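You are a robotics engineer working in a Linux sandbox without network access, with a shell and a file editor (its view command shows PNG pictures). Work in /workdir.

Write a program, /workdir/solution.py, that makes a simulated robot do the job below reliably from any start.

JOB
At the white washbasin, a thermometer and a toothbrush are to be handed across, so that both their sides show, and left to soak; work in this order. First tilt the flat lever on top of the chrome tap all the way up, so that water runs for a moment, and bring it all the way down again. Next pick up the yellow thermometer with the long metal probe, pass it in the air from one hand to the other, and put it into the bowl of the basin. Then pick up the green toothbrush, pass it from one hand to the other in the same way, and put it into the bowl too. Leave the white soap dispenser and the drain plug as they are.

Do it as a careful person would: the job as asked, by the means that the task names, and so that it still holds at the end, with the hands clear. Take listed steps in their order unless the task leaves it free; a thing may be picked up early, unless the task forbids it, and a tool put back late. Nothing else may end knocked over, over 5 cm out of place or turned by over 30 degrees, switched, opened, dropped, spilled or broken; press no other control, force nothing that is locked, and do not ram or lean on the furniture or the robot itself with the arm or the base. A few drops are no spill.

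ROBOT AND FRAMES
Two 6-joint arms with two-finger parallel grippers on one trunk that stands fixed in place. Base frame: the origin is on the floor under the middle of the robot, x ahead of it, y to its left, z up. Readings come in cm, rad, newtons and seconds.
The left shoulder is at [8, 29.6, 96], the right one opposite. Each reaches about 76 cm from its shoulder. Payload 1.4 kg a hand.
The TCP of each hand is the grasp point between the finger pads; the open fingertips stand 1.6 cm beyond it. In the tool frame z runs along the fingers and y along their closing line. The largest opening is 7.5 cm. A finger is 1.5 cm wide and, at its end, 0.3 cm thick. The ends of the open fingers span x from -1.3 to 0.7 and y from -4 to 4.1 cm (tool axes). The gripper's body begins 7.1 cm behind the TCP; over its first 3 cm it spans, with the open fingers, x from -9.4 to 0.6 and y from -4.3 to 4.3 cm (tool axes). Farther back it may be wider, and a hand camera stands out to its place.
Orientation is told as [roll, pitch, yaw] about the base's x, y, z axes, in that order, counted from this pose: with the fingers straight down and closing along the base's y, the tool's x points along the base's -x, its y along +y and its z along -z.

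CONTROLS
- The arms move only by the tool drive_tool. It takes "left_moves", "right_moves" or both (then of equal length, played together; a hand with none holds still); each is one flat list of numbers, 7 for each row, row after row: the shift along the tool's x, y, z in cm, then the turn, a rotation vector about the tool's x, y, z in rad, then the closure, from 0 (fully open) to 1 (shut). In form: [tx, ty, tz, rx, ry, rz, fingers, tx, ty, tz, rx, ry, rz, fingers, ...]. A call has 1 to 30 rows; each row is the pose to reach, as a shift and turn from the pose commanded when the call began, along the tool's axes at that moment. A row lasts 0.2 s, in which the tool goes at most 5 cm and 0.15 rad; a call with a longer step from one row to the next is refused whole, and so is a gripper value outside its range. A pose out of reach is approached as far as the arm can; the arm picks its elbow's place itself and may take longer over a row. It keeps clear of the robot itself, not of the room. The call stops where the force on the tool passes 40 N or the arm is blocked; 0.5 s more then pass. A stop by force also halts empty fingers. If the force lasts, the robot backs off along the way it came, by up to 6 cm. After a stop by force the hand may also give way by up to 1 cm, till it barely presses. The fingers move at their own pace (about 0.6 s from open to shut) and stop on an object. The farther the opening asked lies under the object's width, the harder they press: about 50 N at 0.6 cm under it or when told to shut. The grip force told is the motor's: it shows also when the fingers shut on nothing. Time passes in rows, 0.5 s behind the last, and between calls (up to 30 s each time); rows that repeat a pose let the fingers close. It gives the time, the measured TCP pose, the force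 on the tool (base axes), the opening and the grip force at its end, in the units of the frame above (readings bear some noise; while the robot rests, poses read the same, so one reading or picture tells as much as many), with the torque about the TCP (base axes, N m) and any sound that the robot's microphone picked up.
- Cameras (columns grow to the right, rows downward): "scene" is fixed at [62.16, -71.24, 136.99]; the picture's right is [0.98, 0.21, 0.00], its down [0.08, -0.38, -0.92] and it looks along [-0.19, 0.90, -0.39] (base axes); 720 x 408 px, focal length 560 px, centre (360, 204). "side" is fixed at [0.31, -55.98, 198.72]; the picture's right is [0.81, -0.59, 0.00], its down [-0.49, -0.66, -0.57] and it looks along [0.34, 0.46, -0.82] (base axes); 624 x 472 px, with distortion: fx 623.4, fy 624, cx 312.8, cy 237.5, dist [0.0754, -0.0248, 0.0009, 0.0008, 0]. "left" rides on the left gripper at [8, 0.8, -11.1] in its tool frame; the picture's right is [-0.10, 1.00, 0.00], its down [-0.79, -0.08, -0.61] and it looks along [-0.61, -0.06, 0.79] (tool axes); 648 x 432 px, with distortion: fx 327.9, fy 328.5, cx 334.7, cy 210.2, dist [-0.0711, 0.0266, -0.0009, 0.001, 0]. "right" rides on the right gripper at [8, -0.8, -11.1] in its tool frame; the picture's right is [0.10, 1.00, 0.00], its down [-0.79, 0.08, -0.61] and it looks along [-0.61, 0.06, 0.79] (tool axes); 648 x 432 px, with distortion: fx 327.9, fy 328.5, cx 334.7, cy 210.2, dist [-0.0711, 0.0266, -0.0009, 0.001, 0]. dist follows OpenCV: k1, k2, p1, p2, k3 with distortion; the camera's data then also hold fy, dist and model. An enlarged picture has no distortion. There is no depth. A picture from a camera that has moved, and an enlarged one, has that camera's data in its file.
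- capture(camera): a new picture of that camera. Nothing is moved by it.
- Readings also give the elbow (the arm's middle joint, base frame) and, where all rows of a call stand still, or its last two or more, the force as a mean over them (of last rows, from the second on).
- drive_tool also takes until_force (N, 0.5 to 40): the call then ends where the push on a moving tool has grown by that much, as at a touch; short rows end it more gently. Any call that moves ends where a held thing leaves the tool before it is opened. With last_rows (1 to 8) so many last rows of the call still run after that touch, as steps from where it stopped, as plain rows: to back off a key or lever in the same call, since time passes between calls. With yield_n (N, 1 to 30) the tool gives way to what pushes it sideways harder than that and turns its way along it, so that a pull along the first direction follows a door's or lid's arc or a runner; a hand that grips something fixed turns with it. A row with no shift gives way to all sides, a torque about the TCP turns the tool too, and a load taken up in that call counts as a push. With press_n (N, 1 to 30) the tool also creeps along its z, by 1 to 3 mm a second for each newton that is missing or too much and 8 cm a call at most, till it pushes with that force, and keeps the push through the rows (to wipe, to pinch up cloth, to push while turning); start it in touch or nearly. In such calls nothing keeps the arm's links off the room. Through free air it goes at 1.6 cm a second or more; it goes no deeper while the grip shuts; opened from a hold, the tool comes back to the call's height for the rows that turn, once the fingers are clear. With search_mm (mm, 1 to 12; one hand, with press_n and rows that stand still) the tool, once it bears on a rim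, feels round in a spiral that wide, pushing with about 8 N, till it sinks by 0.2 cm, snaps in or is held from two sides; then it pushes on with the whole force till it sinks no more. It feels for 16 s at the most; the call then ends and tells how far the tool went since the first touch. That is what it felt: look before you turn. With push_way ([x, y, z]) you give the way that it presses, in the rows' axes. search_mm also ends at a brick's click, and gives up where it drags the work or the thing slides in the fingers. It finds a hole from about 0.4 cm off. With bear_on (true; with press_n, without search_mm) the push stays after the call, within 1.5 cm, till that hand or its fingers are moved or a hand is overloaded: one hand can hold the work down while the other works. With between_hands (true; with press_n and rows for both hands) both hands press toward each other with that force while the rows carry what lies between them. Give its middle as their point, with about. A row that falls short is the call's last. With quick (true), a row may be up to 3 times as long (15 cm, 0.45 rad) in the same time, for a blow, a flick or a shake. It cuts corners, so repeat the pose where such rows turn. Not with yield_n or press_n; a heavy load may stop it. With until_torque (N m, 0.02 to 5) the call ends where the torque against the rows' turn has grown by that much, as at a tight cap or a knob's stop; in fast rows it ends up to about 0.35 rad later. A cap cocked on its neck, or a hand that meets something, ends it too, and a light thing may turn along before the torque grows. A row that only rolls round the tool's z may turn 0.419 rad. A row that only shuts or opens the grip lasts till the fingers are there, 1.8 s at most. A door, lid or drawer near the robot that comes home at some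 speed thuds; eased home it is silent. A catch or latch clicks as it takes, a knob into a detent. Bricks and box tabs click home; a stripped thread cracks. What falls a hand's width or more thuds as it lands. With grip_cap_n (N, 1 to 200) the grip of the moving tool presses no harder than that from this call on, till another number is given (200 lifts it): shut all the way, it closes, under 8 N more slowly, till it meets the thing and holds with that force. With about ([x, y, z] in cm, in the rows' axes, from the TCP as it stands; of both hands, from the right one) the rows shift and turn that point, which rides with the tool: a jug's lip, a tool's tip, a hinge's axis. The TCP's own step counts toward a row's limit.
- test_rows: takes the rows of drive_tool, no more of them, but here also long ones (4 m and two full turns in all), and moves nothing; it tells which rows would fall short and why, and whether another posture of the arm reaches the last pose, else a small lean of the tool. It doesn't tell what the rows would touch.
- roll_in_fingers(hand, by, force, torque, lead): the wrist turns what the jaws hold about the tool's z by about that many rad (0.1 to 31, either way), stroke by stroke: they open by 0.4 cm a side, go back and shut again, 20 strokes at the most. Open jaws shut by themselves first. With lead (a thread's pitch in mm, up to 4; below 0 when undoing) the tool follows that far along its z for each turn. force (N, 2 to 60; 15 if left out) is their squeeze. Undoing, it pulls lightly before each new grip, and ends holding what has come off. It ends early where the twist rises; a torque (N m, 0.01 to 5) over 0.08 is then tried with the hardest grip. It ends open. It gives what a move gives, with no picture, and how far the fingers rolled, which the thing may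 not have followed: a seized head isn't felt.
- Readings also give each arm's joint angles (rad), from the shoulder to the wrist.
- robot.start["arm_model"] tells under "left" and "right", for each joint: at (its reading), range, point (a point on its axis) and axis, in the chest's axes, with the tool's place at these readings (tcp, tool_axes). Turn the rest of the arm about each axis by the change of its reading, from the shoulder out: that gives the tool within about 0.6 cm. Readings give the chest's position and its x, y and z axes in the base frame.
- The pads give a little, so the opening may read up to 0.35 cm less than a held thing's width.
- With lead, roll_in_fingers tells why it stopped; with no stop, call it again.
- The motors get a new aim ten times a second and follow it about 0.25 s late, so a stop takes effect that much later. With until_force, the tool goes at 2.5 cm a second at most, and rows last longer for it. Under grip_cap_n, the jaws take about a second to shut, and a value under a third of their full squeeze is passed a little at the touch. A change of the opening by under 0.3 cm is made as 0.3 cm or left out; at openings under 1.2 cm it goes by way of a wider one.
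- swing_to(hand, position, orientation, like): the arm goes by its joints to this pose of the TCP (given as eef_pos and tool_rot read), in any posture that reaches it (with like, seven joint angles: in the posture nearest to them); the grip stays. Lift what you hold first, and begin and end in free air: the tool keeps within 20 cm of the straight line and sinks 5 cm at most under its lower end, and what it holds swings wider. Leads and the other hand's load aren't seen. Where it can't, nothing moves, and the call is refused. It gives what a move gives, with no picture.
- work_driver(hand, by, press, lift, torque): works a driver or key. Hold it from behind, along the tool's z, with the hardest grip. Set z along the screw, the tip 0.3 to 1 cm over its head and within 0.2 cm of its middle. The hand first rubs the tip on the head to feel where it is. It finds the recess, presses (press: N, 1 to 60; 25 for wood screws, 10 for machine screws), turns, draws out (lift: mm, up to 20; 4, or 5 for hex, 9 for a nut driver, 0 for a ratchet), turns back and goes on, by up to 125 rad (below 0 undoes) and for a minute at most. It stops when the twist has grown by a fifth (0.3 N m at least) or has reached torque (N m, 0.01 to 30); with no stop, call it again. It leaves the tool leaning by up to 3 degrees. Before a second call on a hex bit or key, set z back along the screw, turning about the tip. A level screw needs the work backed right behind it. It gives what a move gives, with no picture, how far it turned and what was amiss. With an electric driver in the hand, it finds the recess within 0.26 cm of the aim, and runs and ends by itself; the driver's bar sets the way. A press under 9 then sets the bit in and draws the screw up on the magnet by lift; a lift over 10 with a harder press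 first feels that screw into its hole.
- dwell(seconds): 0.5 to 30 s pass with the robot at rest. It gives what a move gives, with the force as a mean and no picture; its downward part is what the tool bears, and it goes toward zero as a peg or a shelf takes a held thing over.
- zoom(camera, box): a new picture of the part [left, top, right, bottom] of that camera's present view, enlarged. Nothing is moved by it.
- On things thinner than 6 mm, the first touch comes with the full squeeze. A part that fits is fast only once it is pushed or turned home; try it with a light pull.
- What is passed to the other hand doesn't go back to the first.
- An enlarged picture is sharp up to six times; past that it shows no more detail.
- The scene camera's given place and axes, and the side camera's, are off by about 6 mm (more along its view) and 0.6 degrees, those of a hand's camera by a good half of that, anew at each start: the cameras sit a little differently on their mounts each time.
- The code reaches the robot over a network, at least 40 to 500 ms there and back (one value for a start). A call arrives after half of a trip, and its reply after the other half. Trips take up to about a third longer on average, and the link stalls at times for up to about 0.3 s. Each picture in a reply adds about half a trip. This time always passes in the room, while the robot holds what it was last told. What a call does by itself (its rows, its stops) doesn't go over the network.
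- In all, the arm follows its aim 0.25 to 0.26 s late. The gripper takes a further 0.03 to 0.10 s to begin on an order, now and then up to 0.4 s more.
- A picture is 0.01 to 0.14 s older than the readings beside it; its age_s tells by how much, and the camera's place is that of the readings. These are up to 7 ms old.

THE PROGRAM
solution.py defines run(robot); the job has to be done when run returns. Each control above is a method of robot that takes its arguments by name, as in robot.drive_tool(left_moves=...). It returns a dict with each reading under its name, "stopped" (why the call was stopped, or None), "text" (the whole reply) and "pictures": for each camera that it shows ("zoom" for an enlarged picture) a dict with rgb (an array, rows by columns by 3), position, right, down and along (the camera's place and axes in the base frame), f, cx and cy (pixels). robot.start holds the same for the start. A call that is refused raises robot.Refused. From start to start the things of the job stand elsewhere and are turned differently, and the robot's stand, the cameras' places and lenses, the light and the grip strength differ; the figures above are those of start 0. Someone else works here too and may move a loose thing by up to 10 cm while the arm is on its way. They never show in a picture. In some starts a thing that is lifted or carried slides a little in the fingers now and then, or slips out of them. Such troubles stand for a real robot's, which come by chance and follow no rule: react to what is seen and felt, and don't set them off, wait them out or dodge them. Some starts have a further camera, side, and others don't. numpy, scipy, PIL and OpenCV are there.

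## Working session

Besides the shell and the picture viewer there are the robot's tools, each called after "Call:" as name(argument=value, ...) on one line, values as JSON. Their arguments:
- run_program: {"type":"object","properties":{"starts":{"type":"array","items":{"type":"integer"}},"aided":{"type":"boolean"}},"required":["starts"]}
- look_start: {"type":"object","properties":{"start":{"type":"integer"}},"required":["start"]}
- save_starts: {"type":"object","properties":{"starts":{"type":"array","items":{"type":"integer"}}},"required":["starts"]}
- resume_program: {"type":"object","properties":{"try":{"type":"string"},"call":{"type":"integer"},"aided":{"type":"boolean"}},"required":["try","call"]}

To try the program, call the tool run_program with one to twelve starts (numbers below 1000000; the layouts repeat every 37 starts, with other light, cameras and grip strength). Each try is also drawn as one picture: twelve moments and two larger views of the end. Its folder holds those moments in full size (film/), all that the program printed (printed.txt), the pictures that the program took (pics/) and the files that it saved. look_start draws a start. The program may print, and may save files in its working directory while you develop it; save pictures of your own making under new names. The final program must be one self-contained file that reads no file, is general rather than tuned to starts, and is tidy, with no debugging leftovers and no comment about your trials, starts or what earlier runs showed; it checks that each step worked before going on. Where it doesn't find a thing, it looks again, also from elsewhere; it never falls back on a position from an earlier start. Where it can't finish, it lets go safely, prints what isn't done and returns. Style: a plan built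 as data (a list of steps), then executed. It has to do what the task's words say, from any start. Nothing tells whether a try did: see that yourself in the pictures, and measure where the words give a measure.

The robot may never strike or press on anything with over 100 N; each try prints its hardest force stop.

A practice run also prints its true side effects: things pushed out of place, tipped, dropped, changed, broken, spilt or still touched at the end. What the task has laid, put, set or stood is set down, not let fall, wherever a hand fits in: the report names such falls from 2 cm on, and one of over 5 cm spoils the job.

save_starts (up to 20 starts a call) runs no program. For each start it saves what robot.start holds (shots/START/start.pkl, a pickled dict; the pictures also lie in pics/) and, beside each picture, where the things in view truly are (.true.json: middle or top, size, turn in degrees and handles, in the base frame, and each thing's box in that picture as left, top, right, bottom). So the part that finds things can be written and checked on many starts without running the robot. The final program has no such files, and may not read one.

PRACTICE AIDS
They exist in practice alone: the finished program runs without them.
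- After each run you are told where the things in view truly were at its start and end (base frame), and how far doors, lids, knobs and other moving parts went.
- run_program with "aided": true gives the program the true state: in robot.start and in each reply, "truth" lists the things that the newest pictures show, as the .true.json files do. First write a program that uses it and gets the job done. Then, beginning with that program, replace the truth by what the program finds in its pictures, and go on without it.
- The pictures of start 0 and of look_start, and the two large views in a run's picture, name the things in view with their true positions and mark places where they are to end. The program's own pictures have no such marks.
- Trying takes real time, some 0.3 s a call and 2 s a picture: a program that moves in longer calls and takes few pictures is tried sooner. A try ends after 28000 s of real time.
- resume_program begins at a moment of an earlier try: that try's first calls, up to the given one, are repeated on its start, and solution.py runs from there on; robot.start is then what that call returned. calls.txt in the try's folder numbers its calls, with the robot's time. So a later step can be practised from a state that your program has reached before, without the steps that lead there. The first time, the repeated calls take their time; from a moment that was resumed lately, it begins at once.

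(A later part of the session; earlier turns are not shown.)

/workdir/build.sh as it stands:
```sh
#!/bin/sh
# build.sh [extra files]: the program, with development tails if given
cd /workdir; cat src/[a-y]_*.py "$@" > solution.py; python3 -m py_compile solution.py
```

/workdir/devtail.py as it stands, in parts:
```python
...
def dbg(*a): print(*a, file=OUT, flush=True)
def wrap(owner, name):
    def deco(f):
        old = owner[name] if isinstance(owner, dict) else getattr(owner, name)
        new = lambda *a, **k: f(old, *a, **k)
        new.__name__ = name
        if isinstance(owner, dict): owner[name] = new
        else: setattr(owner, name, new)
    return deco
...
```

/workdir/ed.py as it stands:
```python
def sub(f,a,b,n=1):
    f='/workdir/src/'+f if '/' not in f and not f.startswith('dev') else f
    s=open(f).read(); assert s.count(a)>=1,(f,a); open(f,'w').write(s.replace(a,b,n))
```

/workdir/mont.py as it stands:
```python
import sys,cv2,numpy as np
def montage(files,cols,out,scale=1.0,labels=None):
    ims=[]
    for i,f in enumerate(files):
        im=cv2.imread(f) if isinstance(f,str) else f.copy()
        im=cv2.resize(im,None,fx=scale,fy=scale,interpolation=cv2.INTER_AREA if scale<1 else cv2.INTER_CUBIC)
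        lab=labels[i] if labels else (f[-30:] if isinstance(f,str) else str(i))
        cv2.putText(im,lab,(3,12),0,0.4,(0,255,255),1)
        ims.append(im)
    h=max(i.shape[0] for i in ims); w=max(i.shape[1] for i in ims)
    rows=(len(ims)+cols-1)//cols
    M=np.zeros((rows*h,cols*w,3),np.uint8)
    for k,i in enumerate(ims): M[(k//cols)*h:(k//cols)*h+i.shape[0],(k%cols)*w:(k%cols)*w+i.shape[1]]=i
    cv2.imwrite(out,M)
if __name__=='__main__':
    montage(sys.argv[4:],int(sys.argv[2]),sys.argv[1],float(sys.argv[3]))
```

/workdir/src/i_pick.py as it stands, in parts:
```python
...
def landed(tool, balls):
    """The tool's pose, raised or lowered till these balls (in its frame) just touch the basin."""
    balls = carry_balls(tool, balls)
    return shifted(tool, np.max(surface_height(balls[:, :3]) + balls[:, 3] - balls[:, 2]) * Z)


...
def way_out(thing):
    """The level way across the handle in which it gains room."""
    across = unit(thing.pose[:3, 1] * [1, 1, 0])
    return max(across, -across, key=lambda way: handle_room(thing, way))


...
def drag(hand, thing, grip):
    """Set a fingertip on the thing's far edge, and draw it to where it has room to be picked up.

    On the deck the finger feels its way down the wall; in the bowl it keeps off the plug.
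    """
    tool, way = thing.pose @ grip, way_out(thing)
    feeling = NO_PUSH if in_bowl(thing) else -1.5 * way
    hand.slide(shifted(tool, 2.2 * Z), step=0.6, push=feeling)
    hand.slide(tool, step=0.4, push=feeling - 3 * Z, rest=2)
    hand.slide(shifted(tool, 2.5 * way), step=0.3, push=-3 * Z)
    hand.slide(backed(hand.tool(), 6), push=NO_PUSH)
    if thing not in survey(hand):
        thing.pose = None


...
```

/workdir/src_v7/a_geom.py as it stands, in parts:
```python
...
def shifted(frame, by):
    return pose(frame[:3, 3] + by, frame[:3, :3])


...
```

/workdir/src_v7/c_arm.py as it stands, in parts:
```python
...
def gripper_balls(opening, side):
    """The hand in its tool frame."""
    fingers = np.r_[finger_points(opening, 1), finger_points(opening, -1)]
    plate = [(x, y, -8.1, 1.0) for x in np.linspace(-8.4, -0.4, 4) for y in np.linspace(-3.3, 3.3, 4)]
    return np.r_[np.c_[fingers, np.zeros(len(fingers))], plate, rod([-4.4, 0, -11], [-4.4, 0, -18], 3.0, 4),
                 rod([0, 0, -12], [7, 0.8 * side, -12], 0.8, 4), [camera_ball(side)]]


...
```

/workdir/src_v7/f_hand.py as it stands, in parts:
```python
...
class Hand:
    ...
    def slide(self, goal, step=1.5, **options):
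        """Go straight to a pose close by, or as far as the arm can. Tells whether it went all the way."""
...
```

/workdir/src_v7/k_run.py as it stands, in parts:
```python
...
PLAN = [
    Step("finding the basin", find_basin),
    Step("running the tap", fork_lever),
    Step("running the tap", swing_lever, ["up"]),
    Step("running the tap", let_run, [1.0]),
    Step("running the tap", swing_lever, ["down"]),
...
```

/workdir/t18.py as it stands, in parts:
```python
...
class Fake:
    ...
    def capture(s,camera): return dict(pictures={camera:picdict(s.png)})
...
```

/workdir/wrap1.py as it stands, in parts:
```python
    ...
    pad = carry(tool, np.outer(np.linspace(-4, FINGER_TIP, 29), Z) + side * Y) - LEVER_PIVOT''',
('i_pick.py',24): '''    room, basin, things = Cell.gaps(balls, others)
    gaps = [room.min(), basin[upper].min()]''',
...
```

```bash
cd /workdir && head -30 x5.py; head -20 x3.py; grep -n "" runs/026_start214/calls.txt | sed -n '22,28p' | cut -c1-160; grep -n "" runs/026_start280/calls.txt | sed -n '25,29p' | cut -c1-120;  grep -n "" runs/026_start281/calls.txt | sed -n '23,28p' | cut -c1-120; grep -n "" runs/020_start230/calls.txt | sed -n '25,30p' | cut -c1-120; ls shots | wc -l
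```

```text
# ======== development only: the tap alone
@wrap(G, 'lever_angle')
def _(old, hand, way):
    r = old(hand, way); hand.cell.call('capture', camera='scene'); dbg('    true', TRUTH.get('basin tap lever', {}).get('now'), hand.tool()[:3, 3], hand.cell.now); return r
PLAN[:] = PLAN[:6]
def go(robot):
    c=Cell(robot); h=c.right; find_basin(c); survey(h); h.set_opening(0.)
    first=TRUTH['basin tap collar']['centre'][0]<69
    A=[(-24,6),(-24,10),(-24,13),(-24,16),(-24,18.5),(-24,20.5),(-27,4),(-29,4),(-31,4),(-32.5,4),(-28,12),(-30,15),(-27,17),(-22,3)]
    B=[(-17.5,4),(-17.5,9),(-17.5,14),(-17.5,18),(-13,5),(-11,5),(-9,5),(-10.5,14),(-24,-7),(-24,-12),(-24,-16),(-18,-9),(-18,-14),(-18,-18),(-28,-10)]
    for u,v in (A if first else B):
        z=float(surface_height(np.array([u,v,0.]))); others=c.obstacles(h); balls=gripper_balls(0.,h.side); opts=[]
        for p,t,r in itertools.product((0,10,20,30,40),(-30,0,30),(0,)):
            R=leaning([0,0,0],p,t)[:3,:3]; tool=pose(np.array([u,v,z+.4])-1.6*R[:,2],R); b=carry_balls(tool,balls[balls[:,2]<-2])
            g=c.room(b,others); opts.append((3*lack(g,3.5)+(p/60)**2+(t/90)**2+10*(g.min()<1),tool))
        best=cheapest(opts,lambda tool:arm_cost(h,[shifted(tool,-1.5*Z),shifted(tool,4*Z)],others))
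        if best is None: dbg('none',u,v); continue
        tool=best[0]
        if not h.travel(shifted(tool,4.5*Z),0.,step=2): continue
        h.look(); h.settle(shifted(tool,3.5*Z))
        low=lambda T:min(carry(T,[[-.65,0,1.6],[.65,0,1.6]]),key=lambda p:p[2])
        for k in range(5):
            goal=shifted(tool,(h.tool()[2,3]-tool[2,3]-2.0)*Z); h.slide(goal,step=.6)
            if h.tool()[2,3]-goal[2,3]>.9: break
        dbg('PROBE',u,v,'tip',low(h.tool()),'guess',round(z,1),'F',bforce(h),k)
22:22 48.9 s drive_tool
23:23 50.6 s drive_tool
24:24 52.0 s drive_tool
25:25 52.1 s capture
26:26 56.0 s drive_tool
27:27 56.0 s capture
28:28 66.2 s drive_tool
25:25 56.6 s drive_tool
26:26 58.1 s drive_tool
27:27 58.2 s capture
28:28 61.3 s drive_tool
29:29 61.5 s capture
23:23 47.4 s drive_tool
24:24 49.9 s drive_tool
25:25 51.8 s drive_tool
26:26 53.3 s drive_tool
27:27 53.5 s capture
28:28 64.8 s drive_tool
25:25 49.0 s drive_tool
26:26 52.9 s drive_tool
27:27 54.7 s drive_tool
28:28 56.1 s drive_tool
29:29 56.2 s capture
30:30 67.4 s drive_tool
37
```

```bash
cd /workdir && cat > x8.py <<'E'


# ======== development only: for resume_program; the thermometer alone, from wherever it now lies
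PLAN[:] = [s for s in PLAN if 'tap' not in s.part and 'toothbrush' not in s.part]
@wrap(G, 'run')
def _(old, robot):
    start = dict(robot.start)
    if 'arm_model' not in start:
        start['arm_model'] = pickle.load(open('/workdir/shots/0/start.pkl', 'rb'))['arm_model']; dbg('borrowed arm model')
    start['pictures'] = {n: robot.capture(camera=n)['pictures'][n] for n in ('left', 'right')}
    class Proxy:
        def __getattr__(self, n): return start if n == 'start' else getattr(robot, n)
    old(Proxy())
E
./build.sh devtail.py x8.py
```

```text
(no output)
```

Call:
resume_program(try="runs/026_start214", call=27, aided=true)

```text
start 214: the program ran to its end; ended at 227 s after 71 calls; force stops 0; side effects: none; picture: runs/028_start214/film.png
truly, at the start (base frame, cm): basin tap lever middle [65.4, 1.8, 100.6], turned to -0.0 degrees (shut 0.0, open 28.0); bath thermometer middle [55.2, 15.5, 86.3], turned 135.0 degrees; washbasin middle [55.2, -8.9, 79.8], turned 45.0 degrees; toothbrush middle [51.8, 11.1, 86.6], turned 135.0 degrees; toilet roll middle [38.9, 28.3, 67.7], turned 45.0 degrees; bath thermometer button middle [60.9, 9.8, 87.3], slid to -0.0 (shut 0.0, open 0.3); washstand upper drawer middle [46.8, -17.2, 67.9], slid to 0.0 (shut 0.0, open 26.0); pop-up plug middle [55.5, -11.0, 77.7], slid to 0.0 (shut 0.0, open 1.4); flush plate small button middle [31.8, 43.7, 103.8], slid to -0.0 (shut 0.0, open 0.3); flush plate large button middle [24.9, 50.5, 103.8], slid to -0.0 (shut 0.0, open 0.3); basin tap collar middle [66.6, 3.0, 98.9], turned to -0.0 degrees (shut -45.0, open 45.0)
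truly, at the end (base frame, cm): basin tap lever middle [65.4, 1.8, 100.6], turned to -0.0 degrees (shut 0.0, open 28.0); bath thermometer middle [50.8, -12.9, 76.4], turned -41.0 degrees; washbasin middle [55.2, -8.9, 79.8], turned 45.0 degrees; toothbrush middle [51.8, 11.1, 86.6], turned 135.0 degrees; flush plate small button middle [31.8, 43.7, 103.8], slid to -0.0 (shut 0.0, open 0.3); toilet roll middle [38.9, 28.3, 67.7], turned 45.0 degrees; bath thermometer button middle [44.9, -7.5, 77.6], slid to -0.0 (shut 0.0, open 0.3); flush plate large button middle [24.9, 50.5, 103.8], slid to -0.0 (shut 0.0, open 0.3); pop-up plug middle [55.5, -11.0, 77.6], slid to 0.02 (shut 0.0, open 1.4); basin tap collar middle [66.6, 3.0, 98.9], turned to -0.0 degrees (shut -45.0, open 45.0); washstand upper drawer middle [46.8, -17.2, 67.9], slid to 0.0 (shut 0.0, open 26.0); white hand soap dispenser pump middle [84.9, -12.1, 102.7], slid to -0.0 (shut 0.0, open 1.4); hand soap dispenser middle [84.1, -11.7, 92.9], turned 45.0 degrees
truly, parts that move: basin tap lever turns from 0 (shut) to 28 (open) degrees: -0 at the start, -0 to -0 on the way, -0 at the end; bath thermometer button slides from 0 (shut) to 3 (open) mm: -0 at the start, -0 to 0.1 on the way, -0 at the end; washstand upper drawer slides from 0 (shut) to 260 (open) mm: 0 at the start, 0 to 0 on the way, 0 at the end; pop-up plug slides from 0 (shut) to 14 (open) mm: 0 at the start, 0 to 0.2 on the way, 0.2 at the end; flush plate small button slides from 0 (shut) to 3 (open) mm: -0 at the start, -0 to -0 on the way, -0 at the end; flush plate large button slides from 0 (shut) to 3 (open) mm: -0 at the start, -0 to -0 on the way, -0 at the end; basin tap collar turns from -45 (shut) to 45 (open) degrees: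 -0 at the start, -0 to -0 on the way, -0 at the end; white hand soap dispenser pump slides from 0 (shut) to 14 (open) mm: -0 at the start, -0 to -0 on the way, -0 at the end
```

```bash
cd /workdir && grep -v "look\|settle\|toothbrush" runs/028_start214/dbg.txt | cut -c1-150 | head -60
```

```text
STEP find_basin call 0 t 0
    spot thermometer [-17.7   5.1  77.3] 122 v0.5  err [0.44 0.11 0.52] yaw -5 tilt 96
    spot thermometer [-17.6   5.3  77.4] 126 v1.2 EDGE err [0.32 0.19 0.49] yaw -1 tilt 96
STEP pick_up thermometer call 9 t 80.4
  plan_pick 2.2s ('[ 2.5  0.1 -0. ] x[ 0.84  0.   -0.54] z[-0.54 -0.   -0.84]', np.float64(3.6))
    spot thermometer [-17.9   5.   77.6] 127 v1.9 EDGE err [-0.1  -0.19  0.62] yaw 0 tilt 96
    spot thermometer [-17.5   4.9  77.5] 127 v2.8 EDGE err [ 0.25 -0.29  0.29] yaw 0 tilt 96
  close_in left True
  grip 18 left 0 -> 1.33 50.3 at [-19.11   6.28  77.55] moved [-0.07 -0.3  -0.07] F [-0.9  4.5  2.5]
  take_up left True
    fit hand 0.85 [ 0.13 -0.1  -0.01] [-1. -1.  1.] err [ 0.16 -0.24  0.32] yaw 2 tilt 95
  plan_lay 11.0s [-24.9   1.5  77.3] x[ 0.86  0.5  -0.06] z[-0.28  0.58  0.76]
    fit hand 0.81 [ 0.11  0.03 -0.06] [-10.  -1.   1.] err [ 0.91 -0.19  0.11] yaw 2 tilt 129
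  grip 27 left 2.8 -> 2.81 0.1 at [-23.38   2.27  78.48] moved [-0.12 -0.    0.  ] F [-0.8 -0.1 -0.4]
    spot thermometer [-24.1   1.   77.4] 31 v3.7  err [ 0.67 -0.37  0.23] yaw 1 tilt 148
  plan_pick 2.9s None
  grip 31 left 7.5 -> 7.48 0.0 at [-8.88 34.8  95.91] moved [0.02 0.1  0.12] F [ 0.6 -0.7 -0.7]
  plan_pick 3.2s ('[-3.6  0.1  0.5] x[-0.96 -0.22 -0.16] z[ 0.23 -0.32 -0.92]', np.float64(4.8))
    spot thermometer [-24.8   1.2  77.8] 32 v4.5  err [-0.11 -0.13  0.42] yaw 2 tilt 148
    spot thermometer [-24.7   0.9  78. ] 32 v5.4  err [-0.05 -0.36  0.55] yaw 2 tilt 148
  close_in right True
  grip 40 right 1.9 -> 2.85 47.4 at [-27.55  -1.26  78.5 ] moved [ 0.02  0.03 -0.14] F [-3.8  1.9  4.4]
  take_up right True
    fit hand 1.00 [ 0.22 -0.16 -0.05] [20. -0. -3.] err [-0.35 -0.45  0.59] yaw 1 tilt 148
STEP pass_across thermometer call 42 t 159.1
  plan_pass 0.2s [-22.9   9.4  93.2] x[-0.54  0.83  0.14] z[ 0.84  0.55 -0.04]
    fit hand 0.98 [-0.17  0.05  0.07] [4. 0. 1.] err [-0.39  0.15  0.31] yaw 3 tilt 68
    fit offer 1.00 [ 0.36 -0.21 -0.44] [-1. -2.  2.] err [0.05 0.11 0.29] yaw 1 tilt 68
    fit offer 0.99 [ 0.2  -0.28 -0.59] [-1. -3.  2.] err [-0.02  0.28  0.32] yaw -1 tilt 68
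    fit offer 0.99 [-0.12 -0.42 -0.85] [-1. -4.  3.] err [-0.13  0.63  0.36] yaw -2 tilt 68
  grip 53 left 1.9 -> 2.85 48.0 at [-18.51   6.57  91.96] moved [ 0.01 -0.03 -0.07] F [0.  3.6 2.1]
  grip 54 right 5.3 -> 5.31 0.2 at [-23.     9.44  92.9 ] moved [0. 0. 0.] F [-0.3 -0.5  0.7]
  grip 56 left 0 -> 2.85 47.8 at [-18.36   6.16  91.96] moved [ 0.13 -0.38 -0.07] F [-1.1  3.3  1.2]
STEP lay_in_bowl thermometer call 56 t 191.8
  grip 58 right 7.5 -> 7.5 0.0 at [-32.85  -0.11 105.92] moved [-0.02  0.02  0.1 ] F [ 1.3 -2.3  0.9]
    fit hand 1.00 [0.6  0.03 0.36] [19.  2.  1.] err [0.09 0.09 0.32] yaw 0 tilt 68
  plan_lay 3.1s [-23.5   5.1  76.4] x[-0.   -1.   -0.02] z[-0.   -0.02  1.  ]
    fit hand 1.00 [ 0.12 -0.01  0.07] [ 2. -0. -0.] err [0.04 0.08 0.26] yaw 0 tilt 23
  grip 65 left 4.3 -> 4.33 0.0 at [-23.46   4.15  77.79] moved [-0.01 -0.1  -0.12] F [-0.8  4.7  2.1]
    spot thermometer [-22.7   5.   76.8] -86 v8.3  err [0.07 0.   0.29] yaw -0 tilt 3
STEP stand_back call 67 t 219.7
  grip 69 left 7.5 -> 7.5 0.1 at [-8.9 34.8 96.1] moved [-0.03  0.12  0.04] F [ 1.4 -3.1  1.2]
END 69 227.3
```

Call:
resume_program(try="runs/026_start281", call=27, aided=true)

```text
start 281: the program ran to its end; ended at 479 s after 166 calls; force stops 1, the hardest at 40 N; side effects: waste plug was changed; picture: runs/029_start281/film.png
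truly, at the start (base frame, cm): basin tap lever middle [68.9, -1.8, 100.6], turned to -0.0 degrees (shut 0.0, open 28.0); bath thermometer middle [60.1, 12.0, 86.3], turned -36.0 degrees; washbasin middle [58.8, -12.4, 79.8], turned 45.0 degrees; toothbrush middle [53.1, 11.0, 86.6], turned -44.0 degrees; bath thermometer button middle [53.6, 16.7, 87.3], slid to -0.0 (shut 0.0, open 0.3); toilet roll middle [42.4, 24.7, 67.7], turned 45.0 degrees; flush plate small button middle [35.3, 40.1, 103.8], slid to -0.0 (shut 0.0, open 0.3); washstand upper drawer middle [50.3, -20.8, 67.9], slid to 0.0 (shut 0.0, open 26.0); pop-up plug middle [59.0, -14.5, 77.7], slid to 0.0 (shut 0.0, open 1.4); flush plate large button middle [28.5, 47.0, 103.8], slid to -0.0 (shut 0.0, open 0.3); basin tap collar middle [70.1, -0.6, 98.9], turned to -0.0 degrees (shut -45.0, open 45.0)
truly, at the end (base frame, cm): basin tap lever middle [68.9, -1.8, 100.6], turned to -0.0 degrees (shut 0.0, open 28.0); bath thermometer middle [50.9, -13.6, 76.6], turned 109.0 degrees; washbasin middle [58.8, -12.4, 79.8], turned 45.0 degrees; toothbrush middle [53.1, 11.0, 86.6], turned -44.0 degrees; flush plate small button middle [35.3, 40.1, 103.8], slid to -0.0 (shut 0.0, open 0.3); bath thermometer button middle [53.7, -21.1, 77.7], slid to -0.0 (shut 0.0, open 0.3); toilet roll middle [42.4, 24.7, 67.7], turned 45.0 degrees; flush plate large button middle [28.5, 47.0, 103.8], slid to -0.0 (shut 0.0, open 0.3); pop-up plug middle [59.0, -14.5, 77.2], slid to 0.5 (shut 0.0, open 1.4); basin tap collar middle [70.1, -0.6, 98.9], turned to -0.0 degrees (shut -45.0, open 45.0); washstand upper drawer middle [50.3, -20.8, 67.9], slid to 0.0 (shut 0.0, open 26.0); white hand soap dispenser pump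 middle [88.8, -16.1, 102.7], slid to -0.0 (shut 0.0, open 1.4); hand soap dispenser middle [88.0, -15.6, 92.9], turned 45.0 degrees
truly, parts that move: basin tap lever turns from 0 (shut) to 28 (open) degrees: -0 at the start, -0 to -0 on the way, -0 at the end; bath thermometer button slides from 0 (shut) to 3 (open) mm: -0 at the start, -0 to 0.5 on the way, -0 at the end; flush plate small button slides from 0 (shut) to 3 (open) mm: -0 at the start, -0 to -0 on the way, -0 at the end; washstand upper drawer slides from 0 (shut) to 260 (open) mm: 0 at the start, 0 to 0 on the way, 0 at the end; pop-up plug slides from 0 (shut) to 14 (open) mm: 0 at the start, 0 to 5 on the way, 5 at the end; flush plate large button slides from 0 (shut) to 3 (open) mm: -0 at the start, -0 to -0 on the way, -0 at the end; basin tap collar turns from -45 (shut) to 45 (open) degrees: -0 at the start, -0 to -0 on the way, -0 at the end; white hand soap dispenser pump slides from 0 (shut) to 14 (open) mm: -0 at the start, -0 to -0 on the way, -0 at the end
```

```bash
cd /workdir && grep -v "look\|settle\|toothbrush" runs/029_start281/dbg.txt | cut -c1-140 | head -90; python3 - <<'E'
import pickle
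for r in ('026_start281','029_start281'):
    L,V=pickle.load(open(f'runs/{r}/dev.pkl','rb')); last=None
    for d in V:
        p=d['truth'].get('pop-up plug',{}).get('now')
        if p!=last: print(r,d['call'],p); last=p
E
```

```text
STEP find_basin call 0 t 0
    spot thermometer [-14.1   0.9  77.2] -80 v1.8  err [ 0.08 -0.17  0.05] yaw -0 tilt 96
    spot thermometer [-14.4   0.5  77.4] -82 v2.0 EDGE err [-0.42 -0.62  0.05] yaw -2 tilt 96
STEP pick_up thermometer call 9 t 71.6
  plan_pick 2.7s None
  plan_pick 1.4s None
  plan_drag 0.6s None
  plan_drag 0.8s ('[-3.6 -0.5  0.3] x[-0.84  0.17 -0.52] z[ 0.54  0.26 -0.8 ]', 1.8)
    spot thermometer [-14.2   1.   77.5] -81 v3.0 EDGE err [-0.13 -0.11  0.34] yaw -1 tilt 96
    spot thermometer [-14.    0.5  77.5] -84 v3.8 EDGE err [-0.15 -0.63  0.49] yaw -4 tilt 96
  close_in right True
    spot thermometer [-13.8   1.3  77.5] -77 v4.0  err [-0.06 -0.08  0.31] yaw -1 tilt 174
  drag right 
  grip 21 right 7.5 -> 7.5 0.1 at [-33.3    0.14 106.25] moved [-0.01 -0.01  0.2 ] F [ 1.5 -0.6  0.3]
  plan_pick 2.4s ('[-2.6 -0.2  0.2] x[-0.75  0.01 -0.66] z[ 0.64  0.24 -0.73]', np.float64(4.2))
    spot thermometer [-14.4   1.   77.8] -77 v4.6  err [-0.69 -0.44  1.04] yaw -1 tilt 174
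  close_in left False
  grip 29 left 7.5 -> 7.49 0.1 at [-9.   35.24 96.18] moved [-0.09  0.02 -0.01] F [ 1.1 -1.8  0.7]
    spot thermometer [-13.6   1.3  77.2] -74 v0.8  err [ 0.37 -0.07 -0.17] yaw 2 tilt 174
  plan_pick 2.5s ('[-2.7 -0.2  0.5] x[-0.74  0.16 -0.65] z[ 0.67  0.18 -0.72]', np.float64(3.8))
    spot thermometer [-14.6   0.9  77.8] -77 v1.4  err [-0.87 -0.49  1.01] yaw -1 tilt 174
  close_in left False
  grip 39 left 7.5 -> 7.49 0.0 at [-8.78 35.27 96.14] moved [-0.02  0.05 -0.06] F [ 0.7 -3.5  1.2]
    spot thermometer [-13.6   1.3  77.1] -75 v0.7  err [ 0.34 -0.07 -0.21] yaw 2 tilt 174
  plan_drag 0.4s None
  plan_drag 0.4s None
  plan_pick 2.5s ('[-2.6 -0.2  0.5] x[-0.74 -0.05 -0.67] z[ 0.65  0.18 -0.74]', np.float64(3.8))
    spot thermometer [-14.7   1.1  77.8] -77 v1.0  err [-0.98 -0.32  0.97] yaw 0 tilt 174
  close_in left False
  grip 47 left 7.5 -> 7.49 0.0 at [-8.91 35.29 96.15] moved [-0.02  0.05 -0.01] F [ 1.8 -3.8  1. ]
    spot thermometer [-13.8   1.3  77.3] -75 v0.6  err [ 0.15 -0.11 -0.04] yaw 2 tilt 174
  plan_pick 2.9s ('[-2.7 -0.3  0.6] x[-0.74  0.24 -0.62] z[ 0.67  0.27 -0.69]', np.float64(3.8))
    spot thermometer [-14.8   1.2  78. ] -77 v1.1  err [-1.08 -0.24  1.11] yaw 0 tilt 174
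  close_in left False
  grip 56 left 7.5 -> 7.49 0.1 at [-8.84 35.44 96.13] moved [-0.02  0.22 -0.06] F [ 0.5 -3.3 -0.1]
    spot thermometer [-13.6   1.3  77.1] -75 v0.7  err [ 0.33 -0.13 -0.15] yaw 2 tilt 174
  plan_pick 2.9s ('[-2.7 -0.3  0.7] x[-0.74  0.24 -0.62] z[ 0.67  0.27 -0.69]', np.float64(3.8))
    spot thermometer [-14.6   1.   77.8] -77 v1.3  err [-0.9  -0.37  0.98] yaw 0 tilt 174
  close_in left False
  RAISED Setback("the thermometer couldn't be picked up") 
STEP make_safe call 62 t 217.9
  grip 64 left 7.5 -> 7.49 0.1 at [-8.92 35.43 96.12] moved [-0.09  0.21 -0.04] F [-0.5 -1.2 -0.9]
STEP pick_up thermometer call 64 t 226.5
    spot thermometer [-13.6   1.3  77.2] -75 v0.7  err [ 0.29 -0.09 -0.07] yaw 2 tilt 174
  plan_pick 3.1s ('[-4.  -0.2  0.7] x[-0.8   0.32 -0.51] z[ 0.58  0.21 -0.78]', np.float64(4.8))
    spot thermometer [-14.9   0.9  77.6] -77 v1.4  err [-1.17 -0.49  0.76] yaw -0 tilt 174
    spot thermometer [-15.    0.1  77.5] -77 v2.0  err [-1.26 -1.34  0.76] yaw -0 tilt 174
  close_in left False
  plan_pick 3.0s ('[-4.  -0.1  0.3] x[-0.84  0.1  -0.53] z[ 0.54  0.16 -0.82]', np.float64(4.8))
    spot thermometer [-14.5   0.8  77.7] -77 v2.6  err [-0.76 -0.59  0.92] yaw 0 tilt 174
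    spot thermometer [-14.7   1.3  77.7] -77 v3.2  err [-0.93 -0.14  0.76] yaw 0 tilt 174
  close_in left True
  grip 81 left 1.9 -> 2.56 59.4 at [-15.76   4.87  77.67] moved [ 0.01  0.09 -0.  ] F [ 0.3 -7.3  3.2]
   ! 82 stopped in row 7 (left hand): the held thing left the tool; the commanded pose is now the measured one ['stopped in row 7 (left hand
  RAISED Setback('the thermometer slipped out of the fingers') 
STEP make_safe call 82 t 264.4
  grip 84 left 7.5 -> 7.5 0.0 at [-8.95 35.28 96.04] moved [ 0.    0.19 -0.03] F [ 1.2 -1.8  0.5]
STEP pick_up thermometer call 84 t 272.3
    spot thermometer [-13.6   2.4  77.3] -74 v0.7  err [ 0.3  -0.01 -0.16] yaw 4 tilt 173
  plan_pick 3.5s ('[-2.6 -0.2  0.3] x[-0.73 -0.12 -0.67] z[ 0.66  0.1  -0.74]', np.float64(4.8))
    spot thermometer [-14.9   2.1  77.7] -79 v1.0  err [-1.37 -0.41  0.96] yaw -1 tilt 173
  close_in left False
  grip 94 left 7.5 -> 7.5 0.0 at [-8.96 35.09 96.  ] moved [0. 0. 0.] F [ 1.2 -3.9  0.5]
    spot thermometer [-13.4   2.5  77.1] -75 v0.7  err [ 0.37 -0.   -0.22] yaw 3 tilt 173
  plan_pick 3.5s ('[-2.6 -0.2  0.8] x[-0.74 -0.05 -0.67] z[ 0.65  0.18 -0.74]', np.float64(4.8))
    spot thermometer [-14.7   2.4  77.9] -79 v1.1  err [-1.15 -0.14  1.04] yaw -1 tilt 173
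  close_in left False
  grip 104 left 7.5 -> 7.5 0.0 at [-9.03 35.25 96.  ] moved [-0.    0.06 -0.01] F [ 1.9 -3.1  1.4]
    spot thermometer [-13.6   2.5  77.3] -75 v0.7  err [ 0.29  0.01 -0.09] yaw 3 tilt 173
  plan_pick 3.8s ('[-2.6 -0.2  0.3] x[-0.74 -0.05 -0.67] z[ 0.65  0.18 -0.74]', np.float64(4.8))
    spot thermometer [-14.8   2.2  77.7] -79 v1.0  err [-1.32 -0.35  0.98] yaw -1 tilt 173
  close_in left False
  grip 113 left 7.5 -> 7.5 0.0 at [-8.92 35.04 96.05] moved [-0.02  0.05 -0.06] F [ 1.1 -4.1  2.1]
    spot thermometer [-13.6   2.4  77.3] -76 v0.8  err [ 0.09 -0.04  0.03] yaw 2 tilt 173
  plan_drag 0.6s None
  plan_drag 0.6s ('[-0.6 -0.8  0.5] x[-0.84  0.26 -0.48] z[ 0.54  0.39 -0.74]', 1.8)
    spot thermometer [-13.6   2.3  77.5] -77 v0.9  err [ 0.07 -0.22  0.39] yaw 1 tilt 173
    spot thermometer [-13.6   2.3  77.6] -78 v1.6  err [-0.03 -0.24  0.5 ] yaw 0 tilt 173
  close_in right True
   ! 122 stopped in row 10 (right hand): the force on the tool passed its limit at 40 N (the readings are from after the stop); the commande
    spot thermometer [-11.9   1.2  77.7] -86 v0.5  err [ 0.16 -0.47  0.32] yaw 1 tilt 141
  drag right 
  grip 126 right 7.5 -> 7.49 0.2 at [-32.89   0.01 106.08] moved [-0.1  -0.07  0.16] F [ 1.5 -1.5  0.1]
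  plan_pick 3.4s ('[-2.6  0.3  0.9] x[-0.74  0.05 -0.67] z[ 0.65 -0.18 -0.74]', np.float64(4.8))
    spot thermometer [-13.2   1.3  78.3] -87 v1.0  err [-1.24 -0.31  1.09] yaw 0 tilt 141
    spot thermometer [-13.1   1.6  78.4] -88 v1.6  err [-1.2  -0.01  1.22] yaw -1 tilt 141
  close_in left True
  grip 134 left 1.9 -> 2.53 59.2 at [-13.72   3.67  78.91] moved [-0.05 -0.09 -0.41] F [-0.7  5.4  3.5]
  take_up left True
    fit hand 1.00 [0.1  0.04 0.04] [ 1. -3.  0.] err [-0.09 -0.22  0.55] yaw 1 tilt 148
026_start281 3 0.0
026_start281 27 0.4
029_start281 3 0.4
029_start281 19 0.5
```

```bash
cd /workdir && grep -n "look" runs/029_start281/dbg.txt | sed -n '5,14p' | cut -c1-150; cat pv.py; python3 pv.py runs/029_start281 17 23 25 27
```

```text
10:  look 9 left 023 27 at [-4.25 21.77 96.41] step [-0.11  0.59  0.58] [0.3 0.  0.9]
18:  look 12 right 012 17 at [-18.72   6.61  82.71] step [-0.27 -0.31 -0.32] [-0.8  0.2  0.6]
21:  look 14 right 2 8 at [-16.49   5.99  80.11] step [0. 0. 0.] [0. 0. 0.]
24:  look 19 right 02 15 at [-15.1    6.9   83.73] step [ 0.07 -0.12  0.08] [ 0.2  0.  -0.2]
29:  look 23 left 02 5 at [-16.08   7.65  82.49] step [ 0.   -0.01 -0.01] [-0. -0.  0.]
32:  look 27 left  0 at [-16.33   5.68  79.41] step [0. 0. 0.] [0. 0. 0.]
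35:  look 31 right 123456 57 at [-33.29   0.23 106.01] step [0.07 0.08 0.03] [ 0.   0.  -0.1]
39:  look 33 left 2 3 at [-16.32   7.46  82.4 ] step [-0.01 -0.    0.02] [ 0.  0. -0.]
42:  look 37 left  0 at [-16.1    5.61  79.94] step [0. 0. 0.] [0. 0. 0.]
45:  look 41 right 123456 62 at [-33.24   0.21 106.05] step [-0.01  0.02  0.  ] [ 0.  -0.1 -0.1]
"""pv.py RUN call... : pictures with the fitted things drawn in -> v/a.png"""
from dev import *
import sys
run=sys.argv[1]; want=[int(a) for a in sys.argv[2:]]; ims=[]; L=[]; th=the_things()
def draw(im,v,t,f,col):
    a,b,c=t.half
    for z in (-c,c): poly(im,v.pixels(carry(f,[[-a,-b,z],[a,-b,z],[a,b,z],[-a,b,z]])),col,True)
    poly(im,v.pixels(carry(f,[[a,0,0],[a+t.tail[0],0,0]])),col)
for v in devviews(run):
    if v.d['call'] not in want: continue
    im=show(v)
    for n,t in th.items():
        for o in t.outlines(v):
            for p in o[::4]: dot(im,p,(0,0,255),.4)
    if v.d.get('fit'):
        n,g,f=v.d['fit']; draw(im,v,th[n],g if f is None else f,(255,0,255) if f is None else (255,128,0))
    else:
        for n,(p,h) in v.d['things'].items():
            if p is not None: draw(im,v,th[n],p,(255,255,0))
    ims.append(im); L.append(f"{v.d['call']} {v.d['hand']}")
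montage(ims,3 if len(ims)>4 else 2,'v/a.png',.85 if len(ims)>4 else 1,L)
```

View /workdir/v/a.png

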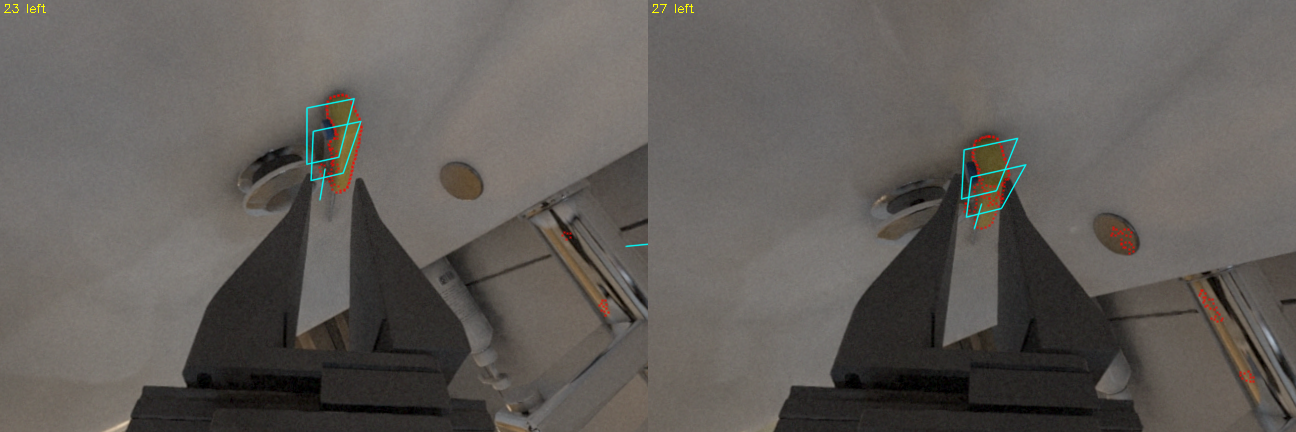

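```bash
cd /workdir && sed -i 's/f=fs\[caps.index(d\[.call.\])\]/f=fs[caps.index(d["call"])-len(caps)]/' dev.py && grep -c "len(caps)" dev.py && python3 pv.py runs/029_start281 19 23 27 31
```

```text
1
```

View /workdir/v/a.png

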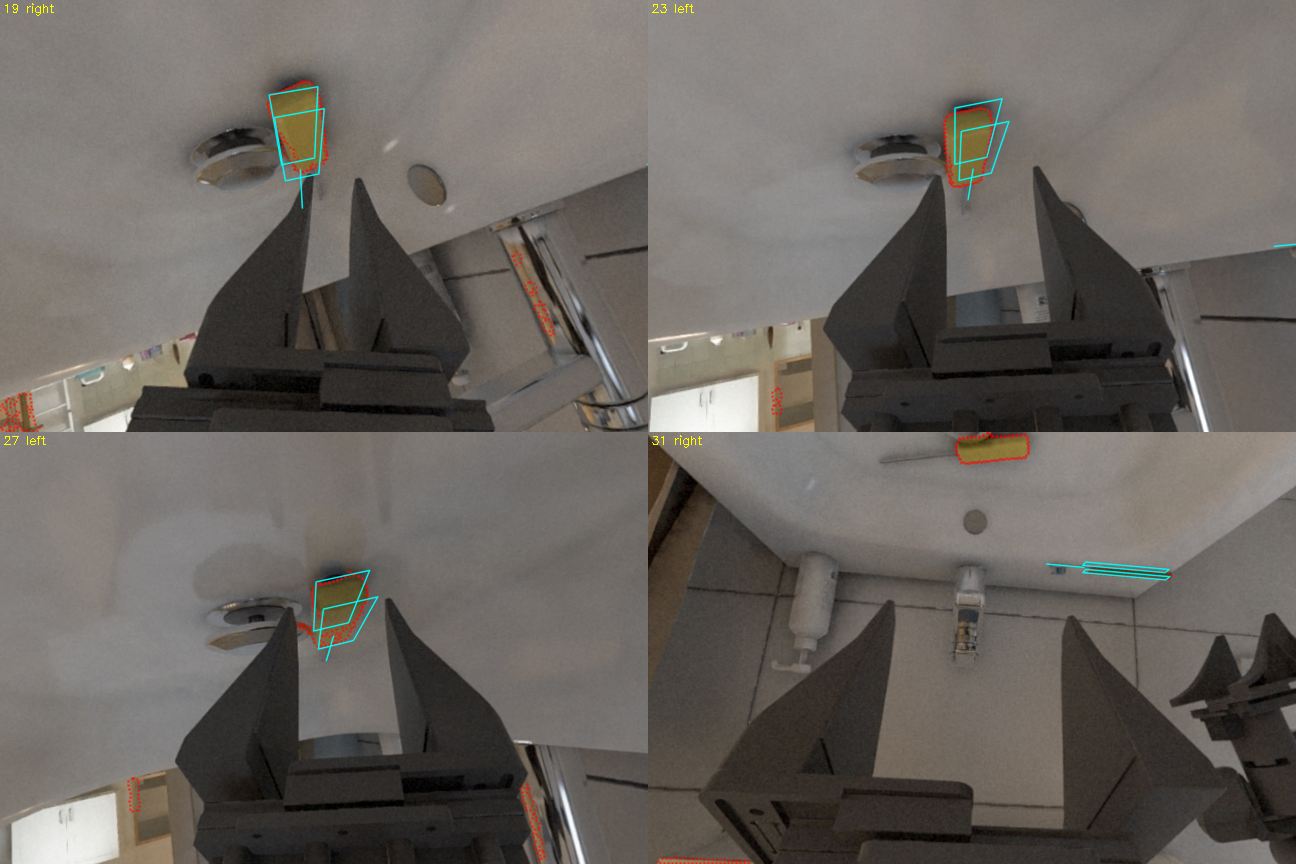

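```bash
cd /workdir && python3 - <<'E'
from ed import sub
sub('i_pick.py', '''    On the deck the finger feels its way down the wall; in the bowl it keeps off the plug.
    """
    tool, way = thing.pose @ grip, way_out(thing)
''', '''    On the deck the finger feels its way down the wall; in the bowl it keeps off the plug, and rises with the slope.
    """
    tool, way = thing.pose @ grip, way_out(thing)
    rise = landed(shifted(tool, 2.5 * way), gripper_balls(hand.opening, hand.side))[2, 3] - tool[2, 3]
''')
sub('i_pick.py', '''    hand.slide(shifted(tool, 2.5 * way), step=0.3, push=-3 * Z)
''', '''    hand.slide(shifted(tool, 2.5 * way + max(0, rise) * Z), step=0.3, push=-3 * Z)
''')
E
./build.sh devtail.py x8.py
```

```text
(no output)
```

Call:
resume_program(try="runs/026_start280", call=29, aided=true)

```text
start 280: the program ran to its end; ended at 292 s after 95 calls; force stops 0; side effects: none; picture: runs/030_start280/film.png
truly, at the start (base frame, cm): basin tap lever middle [68.9, -1.8, 100.6], turned to -0.0 degrees (shut 0.0, open 28.0); bath thermometer middle [60.9, 9.8, 86.3], turned 135.0 degrees; washbasin middle [58.8, -12.4, 79.8], turned 45.0 degrees; toothbrush middle [57.5, 5.4, 86.6], turned 135.0 degrees; toilet roll middle [42.4, 24.7, 67.7], turned 45.0 degrees; flush plate small button middle [35.3, 40.1, 103.8], slid to -0.0 (shut 0.0, open 0.3); washstand upper drawer middle [50.3, -20.8, 67.9], slid to 0.0 (shut 0.0, open 26.0); pop-up plug middle [59.0, -14.5, 77.7], slid to 0.0 (shut 0.0, open 1.4); flush plate large button middle [28.5, 47.0, 103.8], slid to -0.0 (shut 0.0, open 0.3); bath thermometer button middle [66.6, 4.1, 87.3], slid to -0.0 (shut 0.0, open 0.3); basin tap collar middle [70.1, -0.6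, 98.9], turned to -0.0 degrees (shut -45.0, open 45.0)
truly, at the end (base frame, cm): basin tap lever middle [68.9, -1.8, 100.6], turned to -0.0 degrees (shut 0.0, open 28.0); bath thermometer middle [53.1, -18.1, 76.5], turned 141.0 degrees; washbasin middle [58.8, -12.4, 79.8], turned 45.0 degrees; toothbrush middle [57.5, 5.4, 86.6], turned 135.0 degrees; flush plate small button middle [35.3, 40.1, 103.8], slid to -0.0 (shut 0.0, open 0.3); toilet roll middle [42.4, 24.7, 67.7], turned 45.0 degrees; bath thermometer button middle [59.4, -23.1, 77.6], slid to -0.0 (shut 0.0, open 0.3); flush plate large button middle [28.5, 47.0, 103.8], slid to -0.0 (shut 0.0, open 0.3); pop-up plug middle [59.0, -14.5, 77.7], slid to 0.0 (shut 0.0, open 1.4); basin tap collar middle [70.1, -0.6, 98.9], turned to -0.0 degrees (shut -45.0, open 45.0); washstand upper drawer middle [50.3, -20.8, 67.9], slid to 0.0 (shut 0.0, open 26.0)
truly, parts that move: basin tap lever turns from 0 (shut) to 28 (open) degrees: -0 at the start, -0 to -0 on the way, -0 at the end; flush plate small button slides from 0 (shut) to 3 (open) mm: -0 at the start, -0 to -0 on the way, -0 at the end; washstand upper drawer slides from 0 (shut) to 260 (open) mm: 0 at the start, 0 to 0 on the way, 0 at the end; pop-up plug slides from 0 (shut) to 14 (open) mm: 0 at the start, 0 to 0 on the way, 0 at the end; flush plate large button slides from 0 (shut) to 3 (open) mm: -0 at the start, -0 to -0 on the way, -0 at the end; bath thermometer button slides from 0 (shut) to 3 (open) mm: -0 at the start, -0 to 1.3 on the way, -0 at the end; basin tap collar turns from -45 (shut) to 45 (open) degrees: -0 at the start, -0 to -0 on the way, -0 at the end; white hand soap dispenser pump slides from 0 (shut) to 14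 (open) mm: -0 at the start, -0 to -0 on the way, -0 at the end
```

Call:
resume_program(try="runs/020_start230", call=29, aided=true)

```text
start 230: the program ran to its end; ended at 226 s after 73 calls; force stops 0; side effects: none; picture: runs/031_start230/film.png
truly, at the start (base frame, cm): basin tap lever middle [68.9, -1.8, 100.6], turned to -0.0 degrees (shut 0.0, open 28.0); bath thermometer middle [58.5, 12.2, 86.3], turned 135.0 degrees; washbasin middle [58.8, -12.4, 79.8], turned 45.0 degrees; toothbrush middle [55.1, 7.8, 86.6], turned 135.0 degrees; toilet roll middle [42.4, 24.7, 67.7], turned 45.0 degrees; flush plate small button middle [35.3, 40.1, 103.8], slid to -0.0 (shut 0.0, open 0.3); washstand upper drawer middle [50.3, -20.8, 67.9], slid to 0.0 (shut 0.0, open 26.0); pop-up plug middle [59.0, -14.5, 77.7], slid to 0.0 (shut 0.0, open 1.4); bath thermometer button middle [64.2, 6.5, 87.3], slid to -0.0 (shut 0.0, open 0.3); flush plate large button middle [28.5, 47.0, 103.8], slid to -0.0 (shut 0.0, open 0.3); basin tap collar middle [70.1, -0.6, 98.9], turned to -0.0 degrees (shut -45.0, open 45.0)
truly, at the end (base frame, cm): basin tap lever middle [68.9, -1.8, 100.6], turned to -0.0 degrees (shut 0.0, open 28.0); bath thermometer middle [54.0, -19.0, 76.7], turned 149.0 degrees; washbasin middle [58.8, -12.4, 79.8], turned 45.0 degrees; toothbrush middle [57.2, 7.9, 86.3], turned 132.0 degrees; flush plate small button middle [35.3, 40.1, 103.8], slid to -0.0 (shut 0.0, open 0.3); toilet roll middle [42.4, 24.7, 67.7], turned 45.0 degrees; flush plate large button middle [28.5, 47.0, 103.8], slid to -0.0 (shut 0.0, open 0.3); pop-up plug middle [59.0, -14.5, 77.3], slid to 0.32 (shut 0.0, open 1.4); bath thermometer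 button middle [60.9, -23.2, 76.1], slid to -0.0 (shut 0.0, open 0.3); basin tap collar middle [70.1, -0.6, 98.9], turned to -0.0 degrees (shut -45.0, open 45.0); washstand upper drawer middle [50.3, -20.8, 67.9], slid to 0.0 (shut 0.0, open 26.0); white hand soap dispenser pump middle [88.2, -15.4, 102.7], slid to -0.0 (shut 0.0, open 1.4); hand soap dispenser middle [87.4, -15.0, 92.9], turned 45.0 degrees
truly, parts that move: basin tap lever turns from 0 (shut) to 28 (open) degrees: -0 at the start, -0 to -0 on the way, -0 at the end; flush plate small button slides from 0 (shut) to 3 (open) mm: -0 at the start, -0 to -0 on the way, -0 at the end; washstand upper drawer slides from 0 (shut) to 260 (open) mm: 0 at the start, 0 to 0 on the way, 0 at the end; pop-up plug slides from 0 (shut) to 14 (open) mm: 0 at the start, 0 to 4 on the way, 3.2 at the end; bath thermometer button slides from 0 (shut) to 3 (open) mm: -0 at the start, -0 to -0 on the way, -0 at the end; flush plate large button slides from 0 (shut) to 3 (open) mm: -0 at the start, -0 to -0 on the way, -0 at the end; basin tap collar turns from -45 (shut) to 45 (open) degrees: -0 at the start, -0 to -0 on the way, -0 at the end; white hand soap dispenser pump slides from 0 (shut) to 14 (open) mm: -0 at the start, -0 to -0 on the way, -0 at the end
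```

Call:
resume_program(try="runs/027_start214", call=27, aided=true)

```text
start 214: the program ran to its end; ended at 193 s after 69 calls; force stops 0; side effects: none; picture: runs/032_start214/film.png
truly, at the start (base frame, cm): basin tap lever middle [65.4, 1.8, 100.6], turned to -0.0 degrees (shut 0.0, open 28.0); bath thermometer middle [55.2, 15.5, 86.3], turned 135.0 degrees; washbasin middle [55.2, -8.9, 79.8], turned 45.0 degrees; toothbrush middle [51.8, 11.1, 86.6], turned 135.0 degrees; toilet roll middle [38.9, 28.3, 67.7], turned 45.0 degrees; bath thermometer button middle [60.9, 9.8, 87.3], slid to -0.0 (shut 0.0, open 0.3); washstand upper drawer middle [46.8, -17.2, 67.9], slid to 0.0 (shut 0.0, open 26.0); pop-up plug middle [55.5, -11.0, 77.7], slid to 0.0 (shut 0.0, open 1.4); flush plate small button middle [31.8, 43.7, 103.8], slid to -0.0 (shut 0.0, open 0.3); flush plate large button middle [24.9, 50.5, 103.8], slid to -0.0 (shut 0.0, open 0.3); basin tap collar middle [66.6, 3.0, 98.9], turned to -0.0 degrees (shut -45.0, open 45.0)
truly, at the end (base frame, cm): basin tap lever middle [65.4, 1.8, 100.6], turned to -0.0 degrees (shut 0.0, open 28.0); bath thermometer middle [49.9, -15.6, 76.8], turned 146.0 degrees; washbasin middle [55.2, -8.9, 79.8], turned 45.0 degrees; toothbrush middle [51.8, 11.1, 86.6], turned 135.0 degrees; flush plate small button middle [31.8, 43.7, 103.8], slid to -0.0 (shut 0.0, open 0.3); toilet roll middle [38.9, 28.3, 67.7], turned 45.0 degrees; flush plate large button middle [24.9, 50.5, 103.8], slid to -0.0 (shut 0.0, open 0.3); pop-up plug middle [55.5, -11.0, 77.6], slid to 0.1 (shut 0.0, open 1.4); bath thermometer button middle [56.6, -20.1, 76.2], slid to -0.0 (shut 0.0, open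 0.3); basin tap collar middle [66.6, 3.0, 98.9], turned to -0.0 degrees (shut -45.0, open 45.0); washstand upper drawer middle [46.8, -17.2, 67.9], slid to 0.0 (shut 0.0, open 26.0); white hand soap dispenser pump middle [84.9, -12.1, 102.7], slid to -0.0 (shut 0.0, open 1.4); hand soap dispenser middle [84.1, -11.7, 92.9], turned 45.0 degrees
truly, parts that move: basin tap lever turns from 0 (shut) to 28 (open) degrees: -0 at the start, -0 to -0 on the way, -0 at the end; bath thermometer button slides from 0 (shut) to 3 (open) mm: -0 at the start, -0 to -0 on the way, -0 at the end; washstand upper drawer slides from 0 (shut) to 260 (open) mm: 0 at the start, 0 to 0 on the way, 0 at the end; pop-up plug slides from 0 (shut) to 14 (open) mm: 0 at the start, 0 to 1 on the way, 1 at the end; flush plate small button slides from 0 (shut) to 3 (open) mm: -0 at the start, -0 to -0 on the way, -0 at the end; flush plate large button slides from 0 (shut) to 3 (open) mm: -0 at the start, -0 to -0 on the way, -0 at the end; basin tap collar turns from -45 (shut) to 45 (open) degrees: -0 at the start, -0 to -0 on the way, -0 at the end; white hand soap dispenser pump slides from 0 (shut) to 14 (open) mm: -0 at the start, -0 to -0 on the way, -0 at the end
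```

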